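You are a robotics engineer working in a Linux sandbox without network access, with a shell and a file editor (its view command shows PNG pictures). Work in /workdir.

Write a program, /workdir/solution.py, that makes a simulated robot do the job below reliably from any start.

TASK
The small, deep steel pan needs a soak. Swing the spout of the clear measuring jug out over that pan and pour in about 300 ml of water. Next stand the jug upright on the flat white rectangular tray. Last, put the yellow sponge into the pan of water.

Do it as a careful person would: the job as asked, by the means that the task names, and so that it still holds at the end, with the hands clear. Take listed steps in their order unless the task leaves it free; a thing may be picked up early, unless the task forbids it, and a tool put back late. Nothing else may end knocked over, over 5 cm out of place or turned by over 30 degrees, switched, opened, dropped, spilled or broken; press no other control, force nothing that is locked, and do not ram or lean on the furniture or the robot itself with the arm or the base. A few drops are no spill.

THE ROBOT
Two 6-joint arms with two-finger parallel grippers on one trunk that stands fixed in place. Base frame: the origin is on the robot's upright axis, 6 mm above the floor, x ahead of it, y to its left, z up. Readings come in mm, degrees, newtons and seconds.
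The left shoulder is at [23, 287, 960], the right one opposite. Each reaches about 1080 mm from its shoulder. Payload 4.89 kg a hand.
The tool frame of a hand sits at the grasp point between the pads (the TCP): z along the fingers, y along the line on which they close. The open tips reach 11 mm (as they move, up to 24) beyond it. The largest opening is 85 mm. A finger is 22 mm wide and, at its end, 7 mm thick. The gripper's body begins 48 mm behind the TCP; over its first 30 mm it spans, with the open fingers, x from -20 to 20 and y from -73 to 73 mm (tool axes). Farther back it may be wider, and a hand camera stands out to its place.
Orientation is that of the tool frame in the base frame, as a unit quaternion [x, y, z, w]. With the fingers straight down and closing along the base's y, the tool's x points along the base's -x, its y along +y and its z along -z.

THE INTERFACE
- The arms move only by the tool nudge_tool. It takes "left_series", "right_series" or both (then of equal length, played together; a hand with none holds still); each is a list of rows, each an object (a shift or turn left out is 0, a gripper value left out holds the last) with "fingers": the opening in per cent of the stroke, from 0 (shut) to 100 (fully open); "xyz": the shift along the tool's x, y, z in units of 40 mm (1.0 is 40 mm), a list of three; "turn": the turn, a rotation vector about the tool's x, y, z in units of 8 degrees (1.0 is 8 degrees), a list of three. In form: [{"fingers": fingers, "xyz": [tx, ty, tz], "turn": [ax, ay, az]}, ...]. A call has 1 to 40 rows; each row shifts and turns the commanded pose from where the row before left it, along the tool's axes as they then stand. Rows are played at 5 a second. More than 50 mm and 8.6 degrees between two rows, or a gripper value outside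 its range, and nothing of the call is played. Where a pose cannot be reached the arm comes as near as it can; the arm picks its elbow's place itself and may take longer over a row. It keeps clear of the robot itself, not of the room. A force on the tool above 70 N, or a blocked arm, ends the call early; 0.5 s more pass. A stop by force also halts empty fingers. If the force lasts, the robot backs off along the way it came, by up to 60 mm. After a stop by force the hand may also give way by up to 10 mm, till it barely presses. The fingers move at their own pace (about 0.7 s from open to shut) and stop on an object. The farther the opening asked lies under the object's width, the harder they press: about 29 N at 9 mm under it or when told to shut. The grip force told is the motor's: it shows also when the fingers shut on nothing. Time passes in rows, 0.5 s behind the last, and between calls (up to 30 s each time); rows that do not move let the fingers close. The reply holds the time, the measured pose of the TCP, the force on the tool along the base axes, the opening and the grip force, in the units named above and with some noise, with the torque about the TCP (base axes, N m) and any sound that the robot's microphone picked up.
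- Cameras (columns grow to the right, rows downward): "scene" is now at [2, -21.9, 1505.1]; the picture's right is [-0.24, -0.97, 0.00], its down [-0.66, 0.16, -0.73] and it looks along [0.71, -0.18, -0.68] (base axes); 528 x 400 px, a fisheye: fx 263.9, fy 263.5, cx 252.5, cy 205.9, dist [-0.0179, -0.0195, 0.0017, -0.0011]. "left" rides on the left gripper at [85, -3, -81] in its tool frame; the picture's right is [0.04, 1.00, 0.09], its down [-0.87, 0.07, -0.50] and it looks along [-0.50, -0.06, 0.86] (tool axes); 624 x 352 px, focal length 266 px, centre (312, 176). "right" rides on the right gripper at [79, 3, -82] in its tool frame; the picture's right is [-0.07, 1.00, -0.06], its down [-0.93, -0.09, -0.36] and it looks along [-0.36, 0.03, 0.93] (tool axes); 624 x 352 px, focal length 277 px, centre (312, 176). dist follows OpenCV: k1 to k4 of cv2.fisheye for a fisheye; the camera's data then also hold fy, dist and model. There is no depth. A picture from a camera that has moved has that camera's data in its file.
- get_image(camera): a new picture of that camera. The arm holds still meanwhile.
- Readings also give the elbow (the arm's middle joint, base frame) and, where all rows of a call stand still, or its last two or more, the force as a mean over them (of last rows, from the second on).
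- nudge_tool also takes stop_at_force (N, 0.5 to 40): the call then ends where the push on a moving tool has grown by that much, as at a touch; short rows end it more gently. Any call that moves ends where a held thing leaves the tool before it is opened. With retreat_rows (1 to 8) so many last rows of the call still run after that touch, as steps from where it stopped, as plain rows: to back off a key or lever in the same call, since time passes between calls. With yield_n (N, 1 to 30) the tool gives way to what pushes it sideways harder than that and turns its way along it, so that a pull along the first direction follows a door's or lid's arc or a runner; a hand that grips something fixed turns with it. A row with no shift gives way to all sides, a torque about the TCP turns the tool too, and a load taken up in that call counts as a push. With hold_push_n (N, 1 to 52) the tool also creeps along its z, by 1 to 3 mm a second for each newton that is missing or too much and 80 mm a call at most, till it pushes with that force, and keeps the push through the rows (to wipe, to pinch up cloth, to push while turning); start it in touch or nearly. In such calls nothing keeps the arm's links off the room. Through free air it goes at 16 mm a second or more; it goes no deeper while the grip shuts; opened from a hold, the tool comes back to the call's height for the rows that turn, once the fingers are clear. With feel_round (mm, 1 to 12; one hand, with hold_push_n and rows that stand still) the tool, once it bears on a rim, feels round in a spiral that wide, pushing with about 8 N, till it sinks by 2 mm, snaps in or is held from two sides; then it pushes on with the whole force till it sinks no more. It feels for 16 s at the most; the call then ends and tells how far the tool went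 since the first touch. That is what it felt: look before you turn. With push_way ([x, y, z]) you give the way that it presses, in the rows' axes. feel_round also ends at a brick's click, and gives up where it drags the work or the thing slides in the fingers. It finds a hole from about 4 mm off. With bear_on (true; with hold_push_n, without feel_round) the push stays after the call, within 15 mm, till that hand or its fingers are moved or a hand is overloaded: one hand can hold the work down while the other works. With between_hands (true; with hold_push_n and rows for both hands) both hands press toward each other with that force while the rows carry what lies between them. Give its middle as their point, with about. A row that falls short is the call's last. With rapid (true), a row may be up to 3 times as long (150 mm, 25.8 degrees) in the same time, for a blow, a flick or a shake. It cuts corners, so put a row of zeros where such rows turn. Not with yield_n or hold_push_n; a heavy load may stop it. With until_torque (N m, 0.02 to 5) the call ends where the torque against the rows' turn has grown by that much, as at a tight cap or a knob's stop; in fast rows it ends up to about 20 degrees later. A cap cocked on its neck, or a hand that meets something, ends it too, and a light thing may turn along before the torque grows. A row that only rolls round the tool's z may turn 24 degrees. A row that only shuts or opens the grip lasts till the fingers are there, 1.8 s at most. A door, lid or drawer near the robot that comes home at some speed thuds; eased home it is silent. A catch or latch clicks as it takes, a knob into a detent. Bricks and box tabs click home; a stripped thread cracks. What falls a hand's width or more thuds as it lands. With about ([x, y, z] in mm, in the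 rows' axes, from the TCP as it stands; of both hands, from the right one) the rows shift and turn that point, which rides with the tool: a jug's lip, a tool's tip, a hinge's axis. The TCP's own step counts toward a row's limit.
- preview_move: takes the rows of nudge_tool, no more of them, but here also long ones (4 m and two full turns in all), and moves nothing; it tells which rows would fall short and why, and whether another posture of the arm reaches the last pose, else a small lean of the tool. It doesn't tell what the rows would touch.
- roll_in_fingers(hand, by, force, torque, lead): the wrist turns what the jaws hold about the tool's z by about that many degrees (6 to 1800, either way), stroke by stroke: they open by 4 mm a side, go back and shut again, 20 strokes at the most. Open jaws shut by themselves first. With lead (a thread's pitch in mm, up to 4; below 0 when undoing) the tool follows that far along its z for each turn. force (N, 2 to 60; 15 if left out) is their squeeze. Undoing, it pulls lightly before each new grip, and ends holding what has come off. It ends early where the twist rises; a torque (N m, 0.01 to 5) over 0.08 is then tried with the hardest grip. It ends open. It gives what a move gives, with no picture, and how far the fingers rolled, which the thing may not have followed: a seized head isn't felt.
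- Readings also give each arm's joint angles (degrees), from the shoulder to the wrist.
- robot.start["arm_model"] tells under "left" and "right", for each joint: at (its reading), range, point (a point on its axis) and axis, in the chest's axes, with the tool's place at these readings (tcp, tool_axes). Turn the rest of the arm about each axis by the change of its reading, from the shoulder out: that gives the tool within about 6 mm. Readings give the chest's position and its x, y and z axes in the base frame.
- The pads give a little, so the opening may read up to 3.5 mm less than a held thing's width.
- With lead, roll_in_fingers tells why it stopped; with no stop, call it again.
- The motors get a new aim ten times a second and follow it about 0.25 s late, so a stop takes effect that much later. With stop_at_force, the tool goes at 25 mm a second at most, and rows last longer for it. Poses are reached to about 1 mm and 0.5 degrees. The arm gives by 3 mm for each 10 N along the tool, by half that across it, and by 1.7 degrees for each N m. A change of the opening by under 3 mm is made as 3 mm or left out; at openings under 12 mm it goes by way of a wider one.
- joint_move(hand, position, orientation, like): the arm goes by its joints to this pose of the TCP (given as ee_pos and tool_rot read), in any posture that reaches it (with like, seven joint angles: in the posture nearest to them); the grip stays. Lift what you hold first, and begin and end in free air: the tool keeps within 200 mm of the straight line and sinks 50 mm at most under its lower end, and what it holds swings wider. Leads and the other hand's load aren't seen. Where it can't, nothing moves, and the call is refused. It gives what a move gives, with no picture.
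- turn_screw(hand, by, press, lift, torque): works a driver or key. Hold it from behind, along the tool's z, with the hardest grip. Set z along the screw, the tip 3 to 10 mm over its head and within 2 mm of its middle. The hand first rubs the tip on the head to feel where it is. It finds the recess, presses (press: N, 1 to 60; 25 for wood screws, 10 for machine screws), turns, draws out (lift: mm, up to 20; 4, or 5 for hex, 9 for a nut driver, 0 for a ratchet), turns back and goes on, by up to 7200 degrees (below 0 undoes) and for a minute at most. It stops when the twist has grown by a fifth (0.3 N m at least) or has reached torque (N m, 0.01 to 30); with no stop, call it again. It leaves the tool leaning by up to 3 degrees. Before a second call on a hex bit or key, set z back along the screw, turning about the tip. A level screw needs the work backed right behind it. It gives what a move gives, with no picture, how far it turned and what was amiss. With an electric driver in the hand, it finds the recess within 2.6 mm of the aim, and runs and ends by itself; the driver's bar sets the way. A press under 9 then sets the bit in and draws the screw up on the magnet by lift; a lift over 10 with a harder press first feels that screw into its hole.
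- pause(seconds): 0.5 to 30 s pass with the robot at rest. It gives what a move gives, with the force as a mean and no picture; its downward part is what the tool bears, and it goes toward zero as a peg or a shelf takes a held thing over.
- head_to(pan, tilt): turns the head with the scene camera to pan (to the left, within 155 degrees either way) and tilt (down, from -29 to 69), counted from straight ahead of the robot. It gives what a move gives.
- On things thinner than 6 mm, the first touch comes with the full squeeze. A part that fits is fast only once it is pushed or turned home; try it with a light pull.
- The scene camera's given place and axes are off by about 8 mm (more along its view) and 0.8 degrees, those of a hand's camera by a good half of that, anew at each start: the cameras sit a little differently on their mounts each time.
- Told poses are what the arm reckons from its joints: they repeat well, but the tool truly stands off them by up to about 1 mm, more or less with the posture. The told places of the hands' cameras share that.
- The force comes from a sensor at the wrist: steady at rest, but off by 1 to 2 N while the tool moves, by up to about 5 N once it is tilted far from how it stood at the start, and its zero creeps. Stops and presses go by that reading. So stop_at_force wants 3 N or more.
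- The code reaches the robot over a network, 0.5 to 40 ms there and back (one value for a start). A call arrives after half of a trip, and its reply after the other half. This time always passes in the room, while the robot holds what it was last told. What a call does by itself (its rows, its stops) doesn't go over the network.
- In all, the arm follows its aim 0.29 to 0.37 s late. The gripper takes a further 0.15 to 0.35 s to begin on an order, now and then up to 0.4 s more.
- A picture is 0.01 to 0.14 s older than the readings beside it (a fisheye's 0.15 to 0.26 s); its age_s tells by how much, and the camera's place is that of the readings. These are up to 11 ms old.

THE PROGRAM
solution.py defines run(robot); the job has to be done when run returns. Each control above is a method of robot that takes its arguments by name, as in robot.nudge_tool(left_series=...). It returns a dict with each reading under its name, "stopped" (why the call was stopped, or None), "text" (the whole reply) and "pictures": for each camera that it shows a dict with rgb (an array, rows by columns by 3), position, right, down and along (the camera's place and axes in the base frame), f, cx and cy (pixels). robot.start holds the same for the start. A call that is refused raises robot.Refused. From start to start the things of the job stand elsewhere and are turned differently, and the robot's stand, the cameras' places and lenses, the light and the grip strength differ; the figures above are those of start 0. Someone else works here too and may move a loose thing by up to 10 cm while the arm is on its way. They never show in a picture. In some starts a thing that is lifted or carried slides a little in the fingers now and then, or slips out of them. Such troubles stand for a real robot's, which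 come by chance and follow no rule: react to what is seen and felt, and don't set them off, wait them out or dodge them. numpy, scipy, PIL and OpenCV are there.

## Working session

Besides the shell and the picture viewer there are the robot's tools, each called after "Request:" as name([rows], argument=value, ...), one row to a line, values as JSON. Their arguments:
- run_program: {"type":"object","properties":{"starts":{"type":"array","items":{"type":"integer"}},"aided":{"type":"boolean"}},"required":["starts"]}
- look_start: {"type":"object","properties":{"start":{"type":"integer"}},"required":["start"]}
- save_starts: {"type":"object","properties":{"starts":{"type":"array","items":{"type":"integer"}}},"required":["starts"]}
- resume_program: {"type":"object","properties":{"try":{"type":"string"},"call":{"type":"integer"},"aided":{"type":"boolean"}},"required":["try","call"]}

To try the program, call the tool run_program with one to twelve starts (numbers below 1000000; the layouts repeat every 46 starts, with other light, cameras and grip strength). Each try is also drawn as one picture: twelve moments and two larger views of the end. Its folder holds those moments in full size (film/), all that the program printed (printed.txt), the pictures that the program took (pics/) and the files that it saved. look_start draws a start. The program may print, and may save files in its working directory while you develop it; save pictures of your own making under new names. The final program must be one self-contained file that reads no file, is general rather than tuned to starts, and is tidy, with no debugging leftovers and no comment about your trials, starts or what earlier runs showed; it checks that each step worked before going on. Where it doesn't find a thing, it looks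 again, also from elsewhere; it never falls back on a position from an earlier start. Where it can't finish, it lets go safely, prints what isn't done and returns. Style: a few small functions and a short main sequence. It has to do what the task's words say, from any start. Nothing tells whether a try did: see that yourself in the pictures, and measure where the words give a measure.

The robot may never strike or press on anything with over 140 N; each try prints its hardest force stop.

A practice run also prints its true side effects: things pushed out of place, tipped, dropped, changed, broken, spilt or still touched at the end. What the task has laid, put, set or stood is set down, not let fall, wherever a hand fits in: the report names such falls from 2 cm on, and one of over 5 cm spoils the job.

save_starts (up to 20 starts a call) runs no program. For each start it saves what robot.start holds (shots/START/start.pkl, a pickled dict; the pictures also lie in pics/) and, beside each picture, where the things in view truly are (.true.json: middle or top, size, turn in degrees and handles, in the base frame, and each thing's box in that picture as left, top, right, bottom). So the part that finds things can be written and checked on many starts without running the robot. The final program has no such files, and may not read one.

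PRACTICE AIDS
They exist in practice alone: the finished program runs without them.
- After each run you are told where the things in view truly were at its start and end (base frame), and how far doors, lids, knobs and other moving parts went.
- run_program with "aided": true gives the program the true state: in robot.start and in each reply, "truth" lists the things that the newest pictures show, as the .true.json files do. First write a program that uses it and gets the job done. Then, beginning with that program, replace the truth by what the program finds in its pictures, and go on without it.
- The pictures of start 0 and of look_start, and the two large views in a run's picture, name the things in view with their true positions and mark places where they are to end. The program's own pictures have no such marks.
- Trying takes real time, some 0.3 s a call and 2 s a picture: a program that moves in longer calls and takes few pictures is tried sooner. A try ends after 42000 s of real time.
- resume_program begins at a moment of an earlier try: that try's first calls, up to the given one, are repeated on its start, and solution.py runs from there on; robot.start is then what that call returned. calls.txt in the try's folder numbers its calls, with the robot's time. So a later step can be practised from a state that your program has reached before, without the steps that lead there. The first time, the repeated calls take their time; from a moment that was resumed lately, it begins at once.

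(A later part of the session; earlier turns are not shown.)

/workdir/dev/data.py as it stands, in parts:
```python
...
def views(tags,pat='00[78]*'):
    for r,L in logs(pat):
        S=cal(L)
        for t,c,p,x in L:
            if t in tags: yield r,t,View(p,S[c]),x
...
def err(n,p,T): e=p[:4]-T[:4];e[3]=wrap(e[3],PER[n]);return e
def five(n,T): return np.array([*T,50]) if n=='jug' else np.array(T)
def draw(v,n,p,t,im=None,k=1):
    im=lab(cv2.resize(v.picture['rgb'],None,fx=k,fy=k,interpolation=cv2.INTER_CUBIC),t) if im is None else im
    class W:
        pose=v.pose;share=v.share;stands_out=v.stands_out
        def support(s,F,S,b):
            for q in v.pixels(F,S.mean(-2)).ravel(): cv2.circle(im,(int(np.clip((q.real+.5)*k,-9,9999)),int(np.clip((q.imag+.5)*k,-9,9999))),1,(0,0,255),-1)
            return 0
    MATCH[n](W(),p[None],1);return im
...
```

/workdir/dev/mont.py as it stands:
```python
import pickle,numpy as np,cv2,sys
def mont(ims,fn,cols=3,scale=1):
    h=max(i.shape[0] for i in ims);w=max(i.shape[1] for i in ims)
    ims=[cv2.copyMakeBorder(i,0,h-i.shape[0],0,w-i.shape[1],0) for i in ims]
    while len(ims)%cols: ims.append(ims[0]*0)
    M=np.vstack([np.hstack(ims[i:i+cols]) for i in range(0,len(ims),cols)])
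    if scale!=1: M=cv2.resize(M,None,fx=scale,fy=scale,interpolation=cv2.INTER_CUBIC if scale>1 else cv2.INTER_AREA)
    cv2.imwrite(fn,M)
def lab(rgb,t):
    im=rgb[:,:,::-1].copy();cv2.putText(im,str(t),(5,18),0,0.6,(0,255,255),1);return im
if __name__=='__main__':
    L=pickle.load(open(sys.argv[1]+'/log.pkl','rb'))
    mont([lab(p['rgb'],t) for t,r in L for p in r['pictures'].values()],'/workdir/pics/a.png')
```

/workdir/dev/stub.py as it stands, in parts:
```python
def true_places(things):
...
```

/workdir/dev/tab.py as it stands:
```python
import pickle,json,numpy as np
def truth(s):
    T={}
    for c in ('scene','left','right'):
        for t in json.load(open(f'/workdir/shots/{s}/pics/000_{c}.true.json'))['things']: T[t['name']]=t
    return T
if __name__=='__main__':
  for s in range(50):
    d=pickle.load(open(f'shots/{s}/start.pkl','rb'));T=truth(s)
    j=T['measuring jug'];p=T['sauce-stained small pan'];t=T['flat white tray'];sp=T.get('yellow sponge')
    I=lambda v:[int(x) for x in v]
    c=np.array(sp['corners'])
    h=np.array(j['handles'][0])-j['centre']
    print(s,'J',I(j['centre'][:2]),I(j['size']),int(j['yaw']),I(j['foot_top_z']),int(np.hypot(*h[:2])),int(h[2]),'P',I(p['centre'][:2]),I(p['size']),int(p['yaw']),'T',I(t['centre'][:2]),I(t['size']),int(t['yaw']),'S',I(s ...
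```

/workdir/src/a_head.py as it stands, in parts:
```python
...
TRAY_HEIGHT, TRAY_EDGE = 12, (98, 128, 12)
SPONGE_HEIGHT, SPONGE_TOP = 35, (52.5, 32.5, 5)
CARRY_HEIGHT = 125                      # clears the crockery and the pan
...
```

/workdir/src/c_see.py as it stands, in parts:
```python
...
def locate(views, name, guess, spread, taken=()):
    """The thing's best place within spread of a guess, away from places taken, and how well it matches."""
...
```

```bash
cd /workdir && cat src/d_plan.py dev/stub.py dev/p4.py
```

```text
# ---------------------------------------------------------------- planning

Plan = namedtuple("Plan", "score side hold goal")   # hold: the tool's pose in the held thing's frame
BACK_OFF = pose([0, 0, -65])


def handle_holds():
    """Grips on the handle's bar from either side, one finger between bar and jug."""
    for way, camera_up, pitch in product((90, -90), (False, True), (30, 38, 46)):
        axes = tool_axes(way, pitch, camera_up)
        yield pose(np.array([HANDLE_OUT, 0, 105 - 0.45 * pitch]) - 10 * axes[:, 2], axes)


def free_of(things, points, margin):
    """Whether points keep clear of round things (x, y, radius), seen from above."""
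    return all(np.linalg.norm(points[..., :2] - thing[:2], axis=-1).min() > thing[2] + margin
               for thing in things)


def stand_leeway(side, hold, place, crockery):
    """Leeway for taking or leaving the jug where it stands."""
    grip = place_pose(place[:4]) @ hold
    path = np.array([raised(grip @ BACK_OFF, CARRY_HEIGHT), grip @ BACK_OFF, grip,
                     raised(grip, CARRY_HEIGHT)])
    camera_low = lowest(grip, CAMERA_BALL) < place[2] + CARRY_HEIGHT
    if camera_low and not free_of(crockery, apply(path, CAMERA_BALL[:, :3]), 35):
        return -99
    return leeway(side, path, place[2])


def lifted(place):
    return np.array([place[0], place[1], place[2] + CARRY_HEIGHT, place[3], 0])


def carry_route(side, hold, start, goal, table):
    """Leeway and jug places for carrying it, turned whichever way round suits the arm."""
    turn = wrap(goal[3] - start[3])
    routes = []
    for swing in (turn, turn - np.copysign(360, turn)):
        places = np.linspace(start, [*goal[:3], start[3] + swing, goal[4]], 25)
        routes.append((leeway(side, place_pose(places) @ hold, table), places))
    return max(routes, key=lambda route: route[0])


def pour_places(pan, yaw, tilts):
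    """Jug places that keep the spout low over the pan's mouth and the body clear of its flange."""
    ray = pan[:3] - 22 * heading(bearing(pan)) + np.arange(60.0)[:, None] * heading(yaw)
    well_inside = outside(apply(np.linalg.inv(place_pose(pan)), ray), PAN_MOUTH) < -50
    spout = ray[well_inside][-1] + UP * PAN_HEIGHT
    body = np.vstack([heading(np.arange(0.0, 360, 12)) * np.interp(z, [0, JUG_HEIGHT], [JUG_FOOT, JUG_RIM])
                      + UP * z for z in np.linspace(0, JUG_HEIGHT, 30)] + [SPOUT])
    places = []
    for tilt in tilts:
        axes = place_pose([0, 0, 0, yaw, tilt])[:3, :3]
        foot = spout - axes @ SPOUT
        points = apply(np.linalg.inv(place_pose(pan)) @ pose(foot, axes), body)
        floor = np.clip(PAN_HEIGHT + 18 - 2 * (outside(points, PAN_FLANGE) - 6), 55, PAN_HEIGHT + 18)
        floor = np.maximum(floor, CARRY_HEIGHT + 10 - 5 * (tilt - READY_TILT))
        places.append([*(foot + UP * (floor - points[:, 2]).max()), yaw, tilt])
    return np.array(places)


def pour_options(pan):
    return [pour_places(pan, yaw, np.linspace(READY_TILT, FULL_TILT, 6)) for yaw in range(0, 360, 10)]


def pour_leeway(side, hold, places, pan):
    """Leeway for a pour; jug and hand must not reach out past the pan, where a wall may be."""
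    jugs = place_pose(places)
    parts = [(apply(jugs, np.array([[0, 0, 0], [0, 0, JUG_HEIGHT]])), JUG_RIM),
             (apply(jugs @ hold, np.vstack([HAND_BALLS, CAMERA_BALL])[:, :3]), 40)]
    limit = np.linalg.norm(pan[:2]) + 70
    if any(np.linalg.norm(points[..., :2], axis=-1).max() + size > limit for points, size in parts):
        return -99
    return leeway(side, jugs @ hold, pan[2])


def best_goal(side, hold, start, goals, table):
    """Of (leeway, place) goals, the one with most leeway on the way there and least turning."""
    plans = []
    for room, goal in goals:
        if room > 0:
            way, places = carry_route(side, hold, start, goal, table)
            if way > 0:
                plans.append(Plan(min(room, way, 25) - abs(places[-1, 3] - start[3]) / 60, side, hold, goal))
    return best(plans)


def best(plans):
    return max((plan for plan in plans if plan), key=lambda plan: plan.score, default=None)


def plan_pour(side, hold, start, pan, options, room=99):
    goals = [(min(room, pour_leeway(side, hold, places, pan)), places[0]) for places in options]
    return best_goal(side, hold, start, goals, pan[2])


def plan_stand(side, hold, start, spot, crockery, yaws=range(0, 360, 15)):
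    places = [np.array([*spot[:3], yaw]) for yaw in yaws]
    goals = [(stand_leeway(side, hold, place, crockery), lifted(place)) for place in places
             if free_of(crockery, place[:3] + heading(place[3]) * HANDLE_OUT, 10)]
    return best_goal(side, hold, start, goals, spot[2])


def jug_grips(jug, crockery):
    for side, hold in product(("left", "right"), handle_holds()):
        room = stand_leeway(side, hold, jug, crockery)
        if room > 0:
            yield room, side, hold


def plan_jug(jug, pan, tray, crockery, options):
    """The best grip that does both the pour and the move to the tray."""
    plans = [plan_pour(side, hold, lifted(jug), pan, options, room)
             for room, side, hold in jug_grips(jug, crockery)]
    for plan in sorted(filter(None, plans), key=lambda plan: -plan.score):
        if plan.score > 2 and plan_stand(plan.side, plan.hold, plan.goal, tray, crockery):
            return plan
    return None


def plan_turn(jug, pan, tray, crockery, options):
    """A grip that turns the jug where it stands, so that another grip can pour."""
    plans = []
    for yaw in range(0, 360, 20):
        later = plan_jug(np.array([*jug[:3], yaw]), pan, tray, crockery, options)
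        for room, side, hold in jug_grips(jug, crockery) if later else ():
            plan = plan_stand(side, hold, lifted(jug), jug, crockery, [yaw])
            plans.append(plan and plan._replace(score=min(plan.score, room, later.score)))
    return best(plans)


def pan_clearance(frames, hold, pan):
    """Room between the pan and the sponge at these poses, or the gripper once it has opened."""
    half = [[x, y, z] for x in (-11, 11) for y, z in ((50, 16), (68, -26), (72, -40), (73, -55), (73, -80))]
    half += [[x, 20, z] for x, z in ((-58, -79), (-58, -118), (-20, -48), (20, -48), (90, -78), (102, -100))]
    gripper = apply(hold, np.vstack([half, np.multiply(half, [1, -1, 1])]))
    corners = list(product(*[(-size, size) for size in SPONGE_TOP[:2]], (0, SPONGE_HEIGHT)))
    points = apply(np.linalg.inv(place_pose(pan)) @ frames, np.vstack([gripper, corners]))
    depth = PAN_HEIGHT - points[..., 2]
    return np.maximum(-outside(points, PAN_MOUTH) - 0.07 * depth, -depth).min(-1)


def plan_dip(side, hold, start, pan, jug):
    """The held sponge's poses from the rim down into the pan, as low and level as the reach allows."""
    swing, ahead, tilt, spare = (grid.ravel() for grid in np.meshgrid(
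        np.arange(-60, 61, 5), (-12, -6, 0, 8, 16), np.arange(0, 49, 6), (5, 11, 17)))
    yaw = start[3] + swing
    near_edge = pan[:2] + heading(yaw)[:, :2] * (ahead - SPONGE_TOP[0])[:, None]
    over = np.column_stack([near_edge, pan[2] + PAN_HEIGHT + 14 + 0 * spare, yaw, tilt * 1.3 + 3])
    down = np.column_stack([near_edge, pan[2] + spare, yaw, tilt])
    frames = np.array([place_pose(places) for places in np.linspace(over, down, 4)]) @ pose([SPONGE_TOP[0], 0, 0])
    first = solve_arm(side, np.array([raised(place_pose(start) @ hold, up) for up in (0, CARRY_HEIGHT)]))[0]
    last = solve_arm(side, frames @ hold)[0]
    room = np.minimum(joint_room(last).min(0), joint_room(first).min())
    score = (np.minimum(room, 10) / 2 + 2 * np.minimum(pan_clearance(frames[-1], hold, pan), 8)
             - (frames[-1, :, 2, 3] - pan[2]) / 2 - spare / 4 - np.abs(swing) / 100)
    score[(room <= 0) | (np.abs(last[0] - first[1]).max(-1) > 150)
          | (jug_clearance(side, frames[-1] @ hold, jug) < 0)] = -np.inf
    pick = score.argmax()
    return Plan(score[pick], side, hold, frames[:, pick]) if np.isfinite(score[pick]) else None


def plan_sponge(sponge, pan, jug, sides):
    """The best grip across the sponge's width. The fingers may close a little askew: it turns to them."""
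    plans = []
    for side, camera_up, pitch, ahead in product(sides, (False, True), (86, 78, 72, 64, 56), (0, 20, 35)):
        hold = pose([ahead, 0, SPONGE_HEIGHT], tool_axes(0, pitch, camera_up))
        for skew in (0, -8, 8, -16, 16) if camera_up else (0,):
            start = sponge + [0, 0, 0, skew]
            grip = place_pose([start]) @ hold
            if leeway(side, grip, pan[2] - 30) > 0 and jug_clearance(side, grip, jug) > 0:
                plan = plan_dip(side, hold, start, pan, jug)
                plans.append(plan and Plan(plan.score - abs(skew) / 5 - ahead / 15, side, hold, start))
    return best(plans)


def true_places(things):
    out={}
    for t in things:
        n=t['name']
        if 'corners' in t:
            c=np.array(t['corners']); e=max((c[1]-c[0]+c[2]-c[3],c[2]-c[1]+c[3]-c[0]),key=np.linalg.norm)
            b=bearing(np.array(t['centre'])); out['sponge' if 'sponge' in n else n]=np.array([*t['centre'][:2],t['top_z']-35,b+wrap(bearing(e)-b,180)])
        elif 'foot_top_z' in t:
            p=np.array([*t['centre'][:2],t['foot_top_z'][0],t['yaw']],float)
            if 'jug' in n:
                p[:3]-=16.5*heading(t['yaw']); out['jug']=p
            elif 'small pan' in n: out['pan']=p
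            elif 'white tray' in n: out['tray']=p
            else: out[n]=p
    return out
import pickle
LOG=[]
class Spy:
    def __init__(s,robot):
        s.r=robot; s.start=robot.start; s.Refused=robot.Refused; s.T=true_places(robot.start['truth']); s.raw={t['name']:t for t in robot.start['truth']}; s.n=0; s.last=robot.start
    def __getattr__(s,name):
        def call(**kw):
            x=getattr(s.r,name)(**kw); s.n+=1
            if 'clock' in x: s.last=x
            extra=[l for l in x['text'].split('\n') if not l.startswith(('left_','right_','chest','head','clock','left joints','right joints','taken','stops so'))]
            extra=[l for l in extra if 'hardest' not in l and 'as much as was asked' not in l]
            if extra: print('  NOTE',s.n,extra)
            for k,v in true_places(x.get('truth',[])).items():
                if k in s.T and np.linalg.norm(v[:2]-s.T[k][:2])>3 and k not in s.held and 'dirty' not in k: print('  MOVED',s.n,s.last['clock'],s.last['left_ee_pos'],s.last['right_ee_pos'],k,s.T[k].round(),v.round())
                s.T[k]=v
            s.raw.update({t['name']:t for t in x.get('truth',[])})
            return x
        return call
    held=()
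def look_pose(hand,target,dist,table,way=None):
    base=ARM_BASE*[1,-1 if hand.side=='left' else 1,1]
    way=bearing(target-base) if way is None else way
    for pitch in range(100,40,-5):
        R=tool_axes(way,pitch); cam=pose([0,0,0],R)@hand.mount
        ray=cam[:3,:3]@np.array([0,-0.12,1]); ray/=np.linalg.norm(ray)
        goal=pose(target-ray*dist-cam[:3,3],R)
        if leeway(hand.side,goal[None],table)>6: return goal
def run(robot):
    robot=Spy(robot); T=robot.T
    H={s:Hand(robot,s) for s in('left','right')}
    def snap(tag,cam):
        x=dict(robot.get_image(camera=cam)); x['tool']={s:h.measured() for s,h in H.items()}; x['T']=dict(T); x['raw']=dict(robot.raw); x['width']={s:float(h.read('gripper_width')) for s,h in H.items()}; LOG.append((tag,x))
    table=T['pan'][2]
    def use(side):
        for s,h in H.items():
            if s!=side: h.park(table)
        return H[side]
    def look(h,tag,target,dist,way=None):
        h.travel(look_pose(h,target,dist,table,way),table,85); snap(tag,h.side)
    def crock(): return [np.array([*T['pan'][:2],115])]+[np.array([*v[:2],65]) for k,v in T.items() if 'mug' in k or 'bowl' in k]
    def held(h,hold,tag):
        snap(tag,h.side); t=robot.raw['measuring jug']; J=h.measured()@np.linalg.inv(hold)
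        d=np.linalg.inv(J)@[*t['centre'],1]; e=np.linalg.inv(J)@[*t['handles'][0],1]
        if tag in('lift','ready','after','down'): print(tag,robot.n,'t',h.reply['clock'],'w',h.read('gripper_width'),h.read('finger_force'),'centre off',(d[:3]-[16.5,0,72.5]).round(),'handle off',(e[:3]-[96.5,0,80]).round(),'tilt',t['tilt'])
    def take(plan):
        h=use(plan.side)
        for i in range(3):
            jug=T['jug'].copy(); grip=place_pose(jug)@plan.hold
            h.travel(raised(grip@BACK_OFF,CARRY_HEIGHT),table,28); snap('hover',h.side)
            if np.linalg.norm(jug[:2]-T['jug'][:2])>4: continue
            out=pose(heading(jug[3])*2)
            h.follow([out@grip@BACK_OFF],25); snap('pre',h.side)
            if np.linalg.norm(jug[:2]-T['jug'][:2])>4: h.follow([raised(h.aim,CARRY_HEIGHT)]); continue
            break
        tare=h.moment()
        h.follow([out@grip],5,touch=6); snap('in',h.side)
        h.play([grip]*2,16); h.grip(0); robot.held=('jug',); held(h,plan.hold,'shut')
        h.follow([raised(grip,15)],4); held(h,plan.hold,'lift')
        m=h.moment()-tare
        lever=apply(plan.hold,np.array([[0,0,-SENSOR_BACK]]))[0]
        g=m@heading(jug[3])/lever[1]/9.81e-6
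        print('mass',round(g),'com',round(lever[0]+m@heading(jug[3]+90)/g/9.81e-6,1))
        h.follow([raised(grip,CARRY_HEIGHT)],20); held(h,plan.hold,'up')
        return h,lifted(jug),g
    def carry(h,hold,a,b):
        h.follow(place_pose(carry_route(h.side,hold,a,b,table)[1])@hold,22,5)
    def stand(h,hold,goal,z):
        grip=place_pose([*goal[:2],z,goal[3]])@hold
        h.follow([raised(grip,26)],20); held(h,hold,'low')
        h.follow([raised(grip,-6)],1.2,touch=4); print('stood at',(h.aim[2,3]-grip[2,3]).round(1),h.read('wrist_force'))
        held(h,hold,'down'); h.grip(26); snap('open',h.side); robot.held=()
        h.follow([h.aim@BACK_OFF],10); snap('back',h.side); h.follow([raised(h.aim,CARRY_HEIGHT)])
    try:
        for h in H.values(): h.park(table)
        robot.head_to(pan=float(bearing(T['tray'])),tilt=40); snap('scene','scene')
        near=min(H,key=lambda s:np.linalg.norm(T['jug'][:2]-ARM_BASE[:2]*[1,-1 if s=='left' else 1]))
        look(H[near],'jugtop',T['jug'][:3]+UP*100+np.random.normal(0,10,3)*[1,1,0],300)
        for i in range(3):
            o=pour_options(T['pan']); plan=plan_jug(T['jug'],T['pan'],T['tray'],crock(),o)
            if plan: break
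            p=plan_turn(T['jug'],T['pan'],T['tray'],crock(),o); print('turn',p.side,p.goal.round(),'up' if p.hold[2,0]>0 else 'dn')
            h,a,g=take(p); carry(h,p.hold,a,p.goal); stand(h,p.hold,p.goal,table)
        print('pour',plan.side,plan.goal.round(),'up' if plan.hold[2,0]>0 else 'dn')
        h=use(plan.side); hold=plan.hold
        look(h,'pan',T['pan'][:3]+UP*80,350); look(h,'tray',T['tray'][:3],400)
        look(h,'jugtop',T['jug'][:3]+UP*100,300)
        h,a,g=take(plan)
        snap('scene2','scene')
        plan=plan_pour(h.side,hold,a,T['pan'],pour_options(T['pan']))
        carry(h,hold,a,plan.goal); held(h,hold,'ready'); snap('scene3','scene')
        lever=apply(hold,np.array([[0,0,-SENSOR_BACK]]))[0]; yaw=plan.goal[3]
        W=lambda:h.moment(10)@heading(yaw)/lever[1]/9.81e-6
        w0=W()
        end=float(np.clip(69-(g-590)/14,55,78))
        P=lambda a,b:place_pose(pour_places(T['pan'],yaw,np.linspace(a,b,12)))@hold
        h.follow(P(25,end-27),15,2.5); h.follow(P(end-27,end),10,0.7,ease=False); robot.pause(seconds=2); held(h,hold,'tilted')
        h.follow(P(end,25),15,3); w1=W(); held(h,hold,'after')
        print('RESULT mass',round(g),'end',round(end,1),'poured',round(w0-w1),'left',round(g-w0+w1))
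        p=plan_stand(h.side,hold,plan.goal,T['tray'],crock())
        carry(h,hold,plan.goal,p.goal); held(h,hold,'overtray'); snap('scene4','scene'); stand(h,hold,p.goal,table)
        look(h,'jugtop2',T['jug'][:3]+UP*100,300)
        p=plan_sponge(T['sponge'],T['pan'],T['jug'],H); h=use(p.side)
        look(h,'pan2',T['pan'][:3]+UP*80,350); look(h,'sponge',T['sponge'][:3]+UP*35,320)
        for i in range(3):
            S=T['sponge'].copy(); p=plan_sponge(S,T['pan'],T['jug'],[h.side]); grip=place_pose(p.goal)@p.hold
            print('sponge',p.side,p.hold[:3,3],p.hold[:3,2].round(2),p.goal[3]-T['sponge'][3])
            h.travel(raised(grip,CARRY_HEIGHT+40),table); snap('shover',h.side); h.follow([raised(grip,50)],25); snap('spre',h.side)
            if np.linalg.norm(S[:2]-T['sponge'][:2])<4: break
        h.follow([grip],5,touch=5); robot.held=('sponge',)
        for o in (44,): print('sponge grip',o,h.grip(o),h.read('finger_force'))
        snap('sshut',h.side)
        h.follow([raised(grip,CARRY_HEIGHT+10)],20); snap('sup',h.side); print('w',h.read('gripper_width'),h.read('finger_force'),(np.linalg.inv(h.measured()@np.linalg.inv(p.hold))@[*robot.raw['yellow sponge']['centre'],1]).round())
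        d=plan_dip(h.side,p.hold,p.goal,T['pan'],T['jug']); F=d.goal@p.hold
        h.follow([F[0]],25,5); snap('sover',h.side); snap('scene5','scene'); h.follow(F[1:],5,touch=5); snap('sdown',h.side)
        h.grip(74); snap('sopen',h.side); h.follow(F[::-1][1:],12)
        look(h,'pan3',T['pan'][:3]+UP*80,350); print(robot.raw['yellow sponge']['centre'],robot.raw['yellow sponge']['top_z']-table,T['pan']); h.park(table)
    finally: pickle.dump(LOG,open('log.pkl','wb'))
```

```bash
cd /workdir && cat dev/data.py dev/t9.py dev/t10.py dev/t12.py dev/plantest.py dev/show.py; ls runs runs/008_start1 | head -60
```

```text
import pickle,glob,time,sys
from mont import mont,lab
SRC=('a_head','b_arm','c_see','../dev/stub')
for f in SRC: exec(open(f'/workdir/src/{f}.py').read())
np.set_printoptions(suppress=True,precision=1,linewidth=200)
def logs(pat='00[78]*'):
    for r in sorted(glob.glob(f'/workdir/runs/{pat}')):
        try: yield r.split('/')[-1],[(t,list(x['pictures'])[0],list(x['pictures'].values())[0],x) for t,x in pickle.load(open(r+'/log.pkl','rb'))]
        except FileNotFoundError: pass
def cal(L):
    S={'scene':np.zeros(3)};Q={}
    for t,c,p,x in L:
        if c!='scene' and x['width'][c]>84:
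            d,s=lens_error(p,np.linalg.inv(x['tool'][c])@camera_pose(p))
            if s>Q.get(c,0): S[c],Q[c]=d,s
    return S
def views(tags,pat='00[78]*'):
    for r,L in logs(pat):
        S=cal(L)
        for t,c,p,x in L:
            if t in tags: yield r,t,View(p,S[c]),x
def grid(m,s,a0,b0,g=10):
    lo,hi=np.percentile(m,[1,99]);im=np.clip((m-lo)/(hi-lo)*255,0,255).astype(np.uint8)
    if im.ndim==2: im=cv2.cvtColor(im,cv2.COLOR_GRAY2BGR)
    for a in range(-400,400,g):
        for b in range(-400,400,g): cv2.circle(im,(int((a-a0)*s),int((b-b0)*s)),2 if a%50==0 and b%50==0 else 0,(0,0,255),-1)
    return im
PER={'jug':360,'pan':180,'tray':180,'sponge':180}
def err(n,p,T): e=p[:4]-T[:4];e[3]=wrap(e[3],PER[n]);return e
def five(n,T): return np.array([*T,50]) if n=='jug' else np.array(T)
def draw(v,n,p,t,im=None,k=1):
    im=lab(cv2.resize(v.picture['rgb'],None,fx=k,fy=k,interpolation=cv2.INTER_CUBIC),t) if im is None else im
    class W:
        pose=v.pose;share=v.share;stands_out=v.stands_out
        def support(s,F,S,b):
            for q in v.pixels(F,S.mean(-2)).ravel(): cv2.circle(im,(int(np.clip((q.real+.5)*k,-9,9999)),int(np.clip((q.imag+.5)*k,-9,9999))),1,(0,0,255),-1)
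            return 0
    MATCH[n](W(),p[None],1);return im
from tab import truth
def scenes():
    for r,L in logs():
        if r not in('008_start6','008_start13'): yield r,L[0][2],L[0][3]['T']
    for s in range(50): yield s,pickle.load(open(f'/workdir/shots/{s}/start.pkl','rb'))['pictures']['scene'],true_places(truth(s).values())
from data import *
import re
def water(level=None,tilt=0):
    z,x=np.meshgrid(np.arange(JUG_FLOOR+.5,JUG_HEIGHT),np.arange(-59.5,60))
    width=2*np.sqrt(np.maximum(bore(z)**2-x*x,0))
    top=level if level is not None else JUG_HEIGHT-(x-SPOUT[0])*np.tan(np.radians(tilt))
    return (width*np.clip(top-z+.5,0,1)).sum()/1000
tl=np.arange(20,90,.5);vv=[water(tilt=t) for t in tl]
G={}
for r,t,v,x in views(('jugtop2','back','pre','jugtop')):
    G.setdefault(r,{})[t]=(v,x['T']['jug'])
for r,g in G.items():
    m=re.search(r'mass (\d+) end ([\d.]+) poured (\d+)',open(f'../runs/{r}/printed.txt').read())
    a,_=locate([g['jugtop'][0],g['pre'][0]],'jug',np.array([*g['pre'][1],65]),[10,10,5,8,30])
    b,s=locate([g['jugtop2'][0],g['back'][0]],'jug',np.array([*g['back'][1],30]),[20,20,5,12,22])
    c,s2=locate([g['back'][0]],'jug',np.array([*g['back'][1],30]),[20,20,5,12,22])
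    print(r,m.groups(),a[4].round(1),b[4].round(1),c[4].round(1),round(s,2),round(s2,2),'V0',round(water(a[4])),'empty',round(int(m[1])-water(a[4])),'poured',round(water(a[4])-water(b[4])),'tilt off',round(np.interp(-water(b[4]),-np.array(vv),tl)-float(m[2]),1))
print([(t,round(water(tilt=t))) for t in range(40,86,4)])
from data import *
ims=[];E={}
for r,p,T in scenes():
    v=View(p);o=[];t0=time.time();bad=False;im=None
    for n in MATCH:
        g=five(n,[*(heading(bearing(v.pose[:3,2]))*750)[:2],880,0])+([0,0,0,0,10] if n=='jug' else 0)
        q,s=locate([v],n,g,[550,550,0,180,20])
        e=err(n,q,T[n]);ok=np.hypot(*e[:2])<70;bad|=not ok;im=draw(v,n,q,r,im)
        M=MATCH[n];MATCH[n]=lambda v,P,b:M(v,P,b)*(np.linalg.norm(P[:,:2]-T[n][:2],axis=1)>170)
        q2,s2=locate([v],n,g,[550,550,0,180,20]);MATCH[n]=M
        if ok: E.setdefault(n,[]).append([s*100,s2*100,(s-s2)*100])
        else: print(r,n,e,s,locate([v],n,five(n,T[n]),[50,40,0,10,20])[1])
    if bad: ims.append(im)
for n in E: print(n,np.percentile(E[n],[0,5,50,95,100],axis=0).T)
if ims: mont(ims[:12],'../pics/a.png')
from data import *
V=list(views(('sponge','shover','spre')))
for dims in ((52.5,32.5,5),(53.5,33.5,5),(54.5,34,5),(55,35,6)):
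    SPONGE_TOP=dims;import data;data.SPONGE_TOP=dims;E={}
    for r,t,v,x in V:
        T=x['T']['sponge'].copy();T[2]=x['T']['pan'][2];p,s=locate([v],'sponge',T,[20,20,15,10]);E.setdefault(t,[]).append([*err('sponge',p,T),s*100])
    for t,e in E.items(): print(dims,t,np.mean(e,0),np.std(e,0),np.min(e,0)[4].round())
ims=[]
for r,t,v,x in views(('shover','spre','sup','sover','sdown','pan3'),'008_start1[134]'): ims.append(lab(v.picture['rgb'],r+t))
mont(ims,'../pics/a.png',3,.9)
ims=[]
for r,t,v,x in views(('scene3','scene4','sover')):
    n='tray' if t=='scene4' else 'pan';T=x['T'][n]
    p,s=locate([v],n,T,[45,30,0,5] if t!='sover' else [8,8,0,5]);q,s2=locate([v],n,T,[150,150,0,45]);print(r,t,err(n,p,T),round(s,2),err(n,q,T),round(s2,2))
    if t!='sover': ims.append(draw(v,n,p,r)[60:300,110:420])
mont(ims,'../pics/b.png',6)
import time
for f in ('a_head','b_arm','c_stub','d_plan'): exec(open(f'/workdir/src/{f}.py').read())
from tab import truth
def desc(p):
    if p is None: return 'NONE'
    z=p.hold[:3,2]
    return f"{p.side} way{bearing(z):.0f} pitch{np.degrees(np.arcsin(-z[2])):.0f} {'up' if p.hold[2,0]>0 else 'dn'} score{p.score:.0f} yaw{p.goal[3]:.0f}"
def info(sp,T):
    d=plan_dip(sp.side,sp.hold,sp.goal,T['pan'],T['tray']+[0,0,4,0]);pan=T['pan'];F=d.goal[-1]
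    return f"ahead{sp.hold[0,3]:.0f} skew{sp.goal[3]-T['sponge'][3]:.0f} h{F[2,3]-pan[2]:.0f} tilt{np.degrees(np.arcsin(F[2,0])):.0f} yaw{bearing(F[:3,0]):.0f} cl{pan_clearance(F,sp.hold,pan):.1f}"
for s in range(46):
    T=true_places(truth(s).values());t=time.time()
    cro=[np.array([*T['pan'][:2],115])]
    n=T['sponge'][3]
    for d in ((-190,-620),(0,-600)): cro.append(np.array([*(T['sponge'][:3]+heading(n)*d[0]+heading(n+90)*d[1])[:2],70]))
    o=pour_options(T['pan'])
    p=plan_jug(T['jug'],T['pan'],T['tray'],cro,o)
    q=None if p else plan_turn(T['jug'],T['pan'],T['tray'],cro,o)
    sp=plan_sponge(T['sponge'],T['pan'],T['tray']+[0,0,4,0],('left','right'))
    print(s,int(T['jug'][3]),desc(p),'' if p else desc(q),'| S',desc(sp),sp and info(sp,T),round(time.time()-t,1))
import sys,pickle
sys.path.insert(0,'/workdir/dev')
from mont import *
tags=sys.argv[1].split(',');ims=[]
for r in sys.argv[2:]:
    L=pickle.load(open(r+'/log.pkl','rb'))
    ims+=[lab(p['rgb'],r.split('_')[-1]+' '+t) for t,x in L for p in x['pictures'].values() if t in tags]
mont(ims,'/workdir/pics/a.png',3,1 if len(ims)<=12 else 0.75)
runs:
004_start22
005_start22
006_start22
006_start5003
007_start0
007_start20
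007_start22
008_start1
008_start11
008_start13
008_start14
008_start16
008_start21
008_start27
008_start3
008_start33
008_start42
008_start6
008_start9

runs/008_start1:
calls.txt
film
film.png
log.pkl
pics
printed.txt
solution.py
```

View /workdir/start0/pics/000_scene.png

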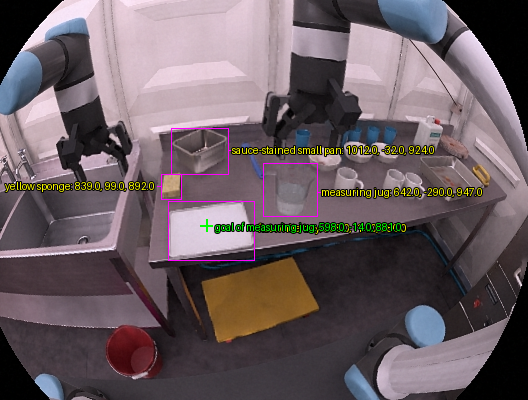

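```bash
cd /workdir && cat runs/008_start1/printed.txt; cat runs/008_start9/printed.txt | tail -30; cat runs/008_start1/calls.txt | head -150 | cut -c1-120 | tail -40; python3 - <<'E'
import pickle
L=pickle.load(open('runs/008_start1/log.pkl','rb'))
for t,x in L[:2]:
    print(t,x.keys())
    for k,v in x['raw'].items(): print(k,v)
    print({k:(v if k!='rgb' else v.shape) for k,v in list(x['pictures'].values())[0].items()})
s=pickle.load(open('shots/1/start.pkl','rb'))
print(s.keys())
E
python3 dev/show.py scene,jugtop,pan,tray,hover,pre,in,up,scene2,scene3,tilted,overtray runs/008_start1
```

```text
pour left [ 938.  373. 1040.  100.   25.] dn
lift 32 t 51.7 w 10.4 24.0 centre off [ 0. -5. -5.] handle off [-0. -7. -1.] tilt 4
mass 627 com 6.4
ready 45 t 68.6 w 10.4 23.4 centre off [ 0. -6. -5.] handle off [ 1. -6. -0.] tilt 28
after 72 t 106.2 w 10.1 23.8 centre off [-0. -6. -3.] handle off [-0. -6. -1.] tilt 28
RESULT mass 627 end 66.4 poured 332 left 295
stood at 9.3 [-0.1  1.2 -2.5]
down 79 t 117.0 w 10.1 23.8 centre off [-0. -7. -5.] handle off [-1. -7. -1.] tilt 2
sponge left [20.  0. 35.] [ 0.44  0.   -0.9 ] 16.0
sponge grip 44 45.9 6.2
w 44.8 4.0 [-1.  3.  7.  1.]
[981.0, 228.0, 905.0] 39.0 [986. 225. 883. 118.]
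pour right [ 922.  124. 1045.  110.   25.] dn
lift 31 t 46.9 w 10.1 38.5 centre off [ 0. -4. -5.] handle off [-0. -6. -1.] tilt 3
mass 651 com 9.2
ready 44 t 65.7 w 10.1 38.3 centre off [  1.  -4. -12.] handle off [ 1. -7. -8.] tilt 29
after 71 t 103.9 w 10.1 38.6 centre off [ -0.  -4. -20.] handle off [  0.  -9. -18.] tilt 27
RESULT mass 651 end 64.6 poured 296 left 355
stood at 25.2 [ 1.  -0.3 -2.6]
down 78 t 112.9 w 10.1 38.8 centre off [ -0.  -3. -20.] handle off [  0.  -9. -17.] tilt 2
sponge right [35.  0. 35.] [ 0.44  0.   -0.9 ] 16.0
sponge grip 44 44.8 5.1
  NOTE 97 ['stopped in row 7 (right hand): the held thing left the tool; the commanded pose is now the measured one']
Traceback (most recent call last):
  File "solution.py", line 564, in run
    h.follow([raised(grip,CARRY_HEIGHT+10)],20); snap('sup',h.side); print('w',h.read('gripper_width'),h.read('finger_force'),(np.linalg.inv(h.measured()@np.linalg.inv(p.hold))@[*robot.raw['yellow sponge']['centre'],1]).round())
    ~~~~~~~~^^^^^^^^^^^^^^^^^^^^^^^^^^^^^^^^^^^
  File "solution.py", line 224, in follow
    if not self.play(pose(points, turning(at).as_matrix()), opening, touch):
           ~~~~~~~~~^^^^^^^^^^^^^^^^^^^^^^^^^^^^^^^^^^^^^^^^^^^^^^^^^^^^^^^
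  File "solution.py", line 208, in play
    raise Trouble(f"the {self.side} arm fell short: {self.reply['stopped'] or 'out of reach'}")
<run_path>.Trouble: the right arm fell short: stopped in row 7 (right hand): the held thing left the tool; the commanded pose is now the measured one
71 106.2 s pause
72 106.2 s get_image
73 110.5 s nudge_tool
74 110.5 s get_image
75 110.5 s get_image
76 112.8 s nudge_tool
77 112.8 s get_image
78 117.0 s nudge_tool
79 117.0 s get_image
80 118.5 s nudge_tool
81 118.5 s get_image
82 121.2 s nudge_tool
83 121.2 s get_image
84 123.2 s nudge_tool
85 126.5 s nudge_tool
86 126.5 s get_image
87 131.1 s nudge_tool
88 131.1 s get_image
89 133.2 s nudge_tool
90 133.2 s get_image
91 140.4 s nudge_tool
92 140.4 s get_image
93 142.7 s nudge_tool
94 142.7 s get_image
95 145.6 s nudge_tool
96 147.4 s nudge_tool
97 147.4 s get_image
98 150.1 s nudge_tool
99 150.1 s get_image
100 153.2 s nudge_tool
101 153.2 s get_image
102 153.2 s get_image
103 158.5 s nudge_tool
104 158.5 s get_image
105 160.4 s nudge_tool
106 160.4 s get_image
107 163.5 s nudge_tool
108 168.9 s nudge_tool
109 168.9 s get_image
110 174.0 s nudge_tool
scene dict_keys(['stopped', 'text', 'taken', 'truth', 'pictures', 'tool', 'T', 'raw', 'width'])
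measuring jug {'name': 'measuring jug', 'centre': [652.0, -88.0, 955.0], 'size': [173.0, 120.0, 145.0], 'yaw': 113.0, 'tilt': 0, 'foot_top_z': [883.0, 1028.0], 'handles': [[621.0, -14.0, 963.0]]}
sauce-stained small pan {'name': 'sauce-stained small pan', 'centre': [986.0, 225.0, 933.0], 'size': [176.0, 162.0, 100.0], 'yaw': 118.0, 'tilt': 0, 'foot_top_z': [883.0, 983.0]}
flat white tray {'name': 'flat white tray', 'centre': [607.0, 196.0, 889.0], 'size': [200.0, 260.0, 12.0], 'yaw': 20.0, 'tilt': 0, 'foot_top_z': [883.0, 895.0]}
yellow sponge {'name': 'yellow sponge', 'centre': [803.0, 309.0, 901.0], 'corners': [[859.0, 282.0, 903.0], [853.0, 347.0, 898.0], [747.0, 337.0, 903.0], [754.0, 271.0, 903.0]], 'top_z': 918.0}
{'position': array([   2.6,   28.6, 1509.7]), 'right': array([ 0.307 , -0.9517,  0.    ]), 'down': array([-0.6107, -0.197 , -0.7669]), 'along': array([ 0.7299,  0.2355, -0.6417]), 'f': 271.2, 'cx': 258.8, 'cy': 193.8, 'fy': 270.7, 'dist': array([-0.0241,  0.0002, -0.0015,  0.0006]), 'model': 'fisheye', 'age_s': 0.218, 'rgb': (400, 528, 3)}
jugtop dict_keys(['stopped', 'text', 'taken', 'truth', 'pictures', 'tool', 'T', 'raw', 'width'])
measuring jug {'name': 'measuring jug', 'centre': [652.0, -88.0, 955.0], 'size': [173.0, 120.0, 145.0], 'yaw': 113.0, 'tilt': 0, 'foot_top_z': [883.0, 1028.0], 'handles': [[621.0, -14.0, 963.0]]}
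sauce-stained small pan {'name': 'sauce-stained small pan', 'centre': [986.0, 225.0, 933.0], 'size': [176.0, 162.0, 100.0], 'yaw': 118.0, 'tilt': 0, 'foot_top_z': [883.0, 983.0]}
flat white tray {'name': 'flat white tray', 'centre': [607.0, 196.0, 889.0], 'size': [200.0, 260.0, 12.0], 'yaw': 20.0, 'tilt': 0, 'foot_top_z': [883.0, 895.0]}
yellow sponge {'name': 'yellow sponge', 'centre': [803.0, 309.0, 901.0], 'corners': [[859.0, 282.0, 903.0], [853.0, 347.0, 898.0], [747.0, 337.0, 903.0], [754.0, 271.0, 903.0]], 'top_z': 918.0}
dirty crew mug {'name': 'dirty crew mug', 'centre': [711.0, -356.0, 926.0], 'size': [115.0, 76.0, 85.0], 'yaw': 152.0, 'tilt': 0, 'foot_top_z': [883.0, 968.0], 'handles': [[667.0, -332.0, 931.0]]}
dirty soup bowl {'name': 'dirty soup bowl', 'centre': [886.0, -366.0, 911.0], 'size': [140.0, 136.0, 56.0], 'yaw': -61.0, 'tilt': 0, 'foot_top_z': [883.0, 939.0]}
dish brush {'name': 'dish brush', 'centre': [999.0, -22.0, 903.0], 'size': [250.0, 50.0, 39.0], 'yaw': -44.0, 'tilt': 0, 'foot_top_z': [883.0, 922.0], 'handles': [[952.0, 23.0, 896.0]]}
{'position': array([ 624.4, -144.2, 1276.1]), 'right': array([-0.5241,  0.8504,  0.0445]), 'down': array([0.8141, 0.4851, 0.3192]), 'along': array([ 0.2497,  0.2036, -0.9467]), 'f': 264.0, 'cx': 312.0, 'cy': 176.0, 'age_s': 0.082, 'rgb': (352, 624, 3)}
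dict_keys(['stopped', 'text', 'clock', 'left_ee_pos', 'left_tool_rot', 'left_wrist_force', 'left_torque', 'left_gripper_width', 'left_finger_force', 'left_joint angles', 'left_elbow', 'right_ee_pos', 'right_tool_rot', 'right_wrist_force', 'right_torque', 'right_gripper_width', 'right_finger_force', 'right_joint angles', 'right_elbow', 'chest position', 'chest axes', 'head pan, tilt', 'pictures', 'arm_model'])
```

View /workdir/pics/a.png

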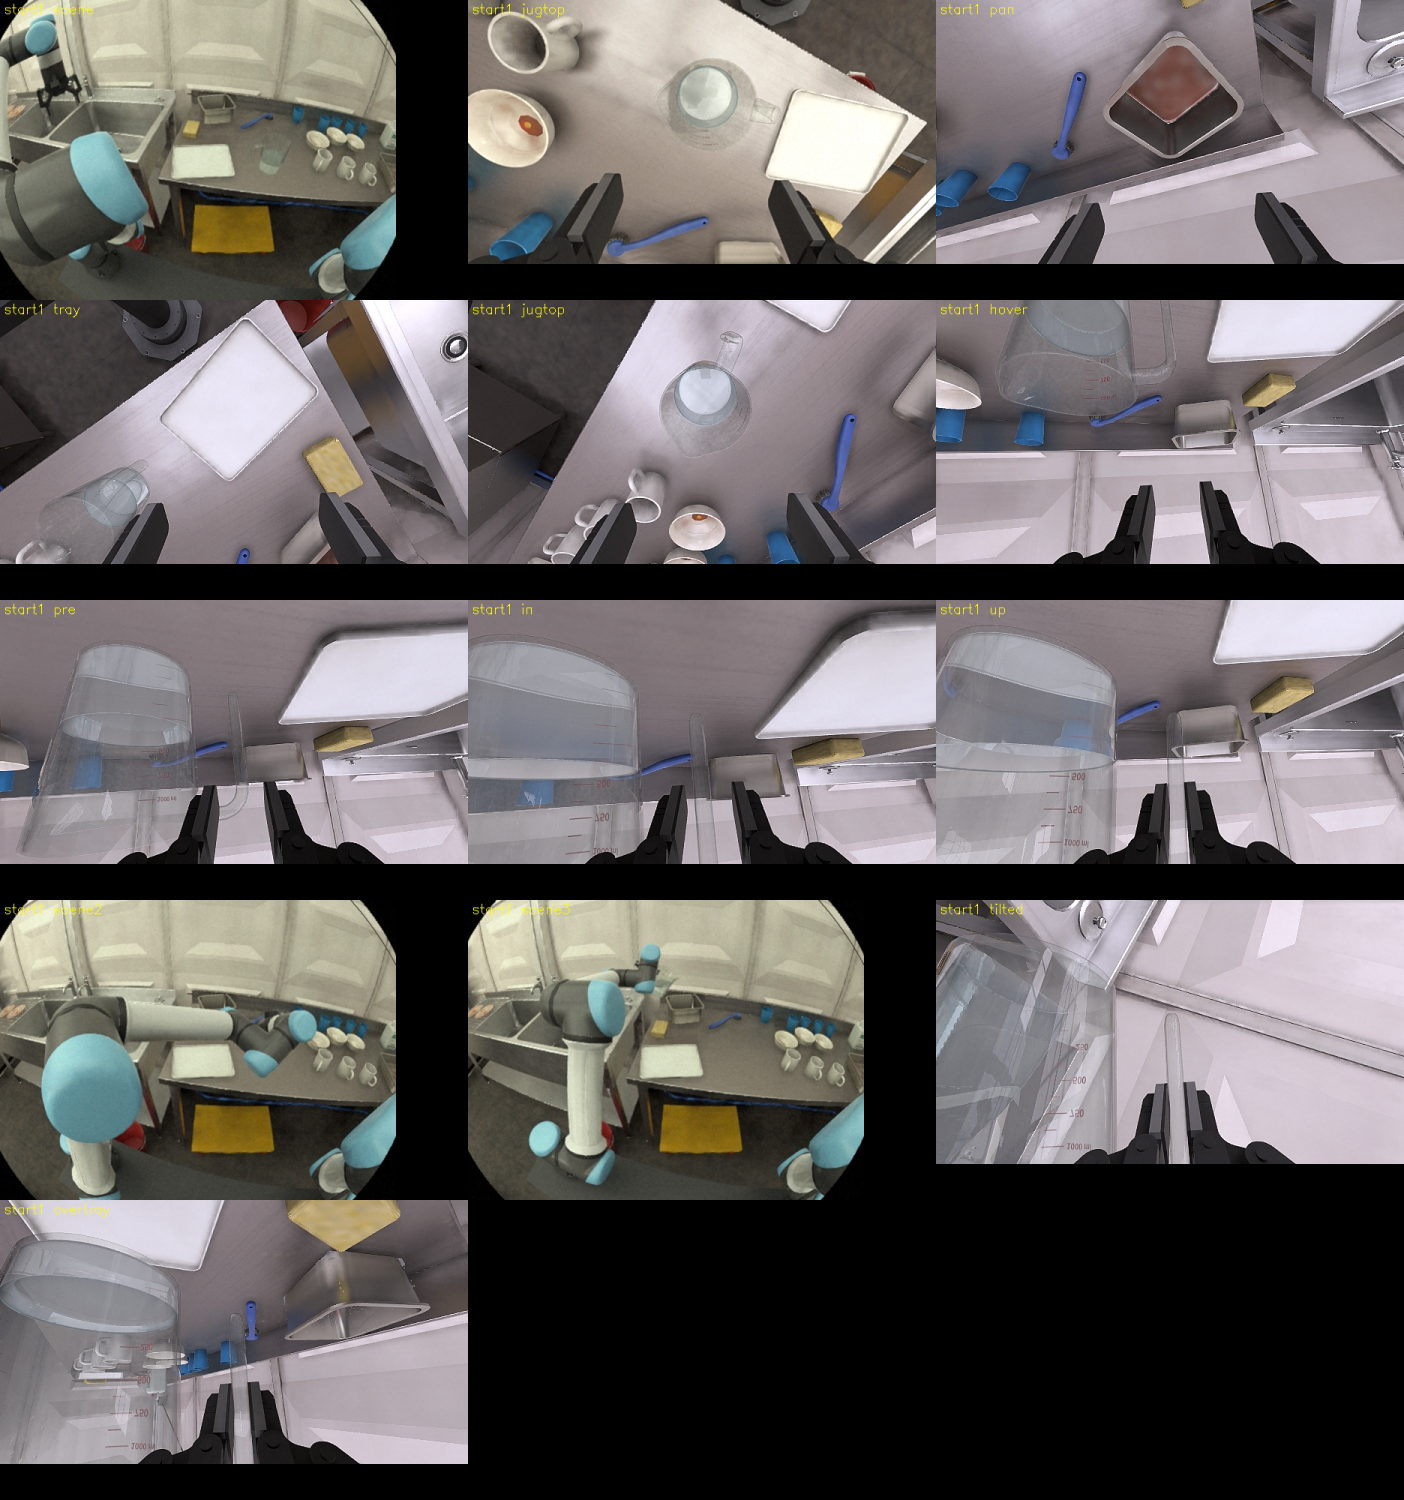

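```bash
cd /workdir && sed -i 's/SPONGE_HEIGHT, SPONGE_TOP = 35, (52.5, 32.5, 5)/SPONGE_HEIGHT, SPONGE_TOP = 35, (54.5, 34, 5)\nMUG_HEIGHT, MUG_RADIUS = 85, 36/' src/a_head.py && cd dev && cat > t13.py <<'E'
from data import *
S=set()
for s in range(50):
    for t in truth(s).values():
        if 'size' in t: S.add((t['name'],tuple(t['size']),t.get('tilt')))
        else: S.add((t['name'],t['top_z']-true_places(truth(s).values())['tray'][2]))
for s in sorted(S,key=str): print(s)
N={'jugtop':'jug','jugtop2':'jug','pan':'pan','pan2':'pan','pan3':'pan','tray':'tray','sponge':'sponge'}
E={};ims=[]
for r,t,v,x in views(N):
    n=N[t];T=x['T'][n];g=five(n,T)+0.;g[:2]+=np.random.uniform(-50,50,2);g[2]=880 if n=='pan' else x['T']['pan'][2]+2
    t0=time.time();p,s=locate([v],n,g,[110,110,25 if n=='pan' else 3,180,42]);E.setdefault(t,[]).append([*np.abs(err(n,p,T)),s*100,time.time()-t0])
    if np.abs(err(n,p,T)).max()>6: print(r,t,err(n,p,T),s);ims.append(draw(v,n,p,r))
    if t=='jugtop2':
        T=x['T']['tray'];p,s=locate([v],'tray',T,[110,110,0,90]);E.setdefault('tray2',[]).append([*np.abs(err('tray',p,T)),s*100,0])
for t,e in E.items(): print(t,np.median(e,0),np.max(e,0),np.min(e,0)[4].round())
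if ims: mont(ims,'../pics/a.png')
E
python3 t13.py
```

```text
('dirty crew mug', (115.0, 76.0, 85.0), 0)
('flat white tray', (200.0, 260.0, 12.0), 0)
('measuring jug', (173.0, 120.0, 145.0), 0)
('sauce-stained small pan', (176.0, 162.0, 100.0), 0)
('yellow sponge', np.float64(34.0))
('yellow sponge', np.float64(35.0))
007_start0 jugtop2 [  7.    6.7   1.  -87.8] 0.1497519712361351
007_start20 jugtop2 [ 14.3  93.2   0.9 -33.5] 0.11220381886612012
008_start1 jugtop2 [-72.1  69.9  -2.   29.2] 0.179136997927299
008_start11 jugtop2 [-0.3  3.7  0.3 41.1] 0.19358838610164927
008_start14 jugtop2 [  1.4   6.4   1.  -82.9] 0.1409767946743813
008_start16 jugtop2 [ 61.2  54.4   1.  -80.6] 0.10697462694527951
008_start21 jugtop2 [ -48.6   85.4   -3.5 -179.8] 0.19334412194105777
008_start27 jugtop2 [-0.3  1.1  1.  72.3] 0.4050898694396714
008_start3 jugtop2 [ -1.7   2.5  -1.3 102.1] 0.3530117731428787
008_start33 jugtop2 [ 0.8  0.3  1.  15. ] 0.24352645622675567
jugtop [ 1.5  1.3  1.   0.4 47.8  0.7] [ 3.2  3.9  5.   2.3 70.1  0.8] 28.0
pan [ 0.8  1.4  0.8  0.4 78.8  0.4] [ 3.4  3.9  3.3  1.3 87.3  0.4] 71.0
jugtop2 [ 1.5  3.7  1.  33.5 19.4  0.7] [ 72.1  93.2   3.9 179.8  47.7   0.8] 11.0
tray2 [ 1.6  2.7  0.   0.4 65.4  0. ] [ 3.1  4.7  0.   1.2 71.1  0. ] 48.0
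pan2 [ 0.3  1.   0.8  0.3 77.6  0.4] [ 3.   4.3  3.   1.7 85.   0.4] 69.0
sponge [ 0.9  0.6  2.3  0.3 91.6  0.4] [ 3.5  5.1  5.   1.8 96.7  0.4] 85.0
pan3 [ 0.6  1.1  0.9  0.3 77.2  0.3] [ 3.3  4.   3.3  1.7 85.2  0.4] 70.0
tray [ 1.4  2.7  2.2  0.4 71.9  0.2] [ 3.3  4.1  5.   1.4 75.6  0.2] 62.0
```

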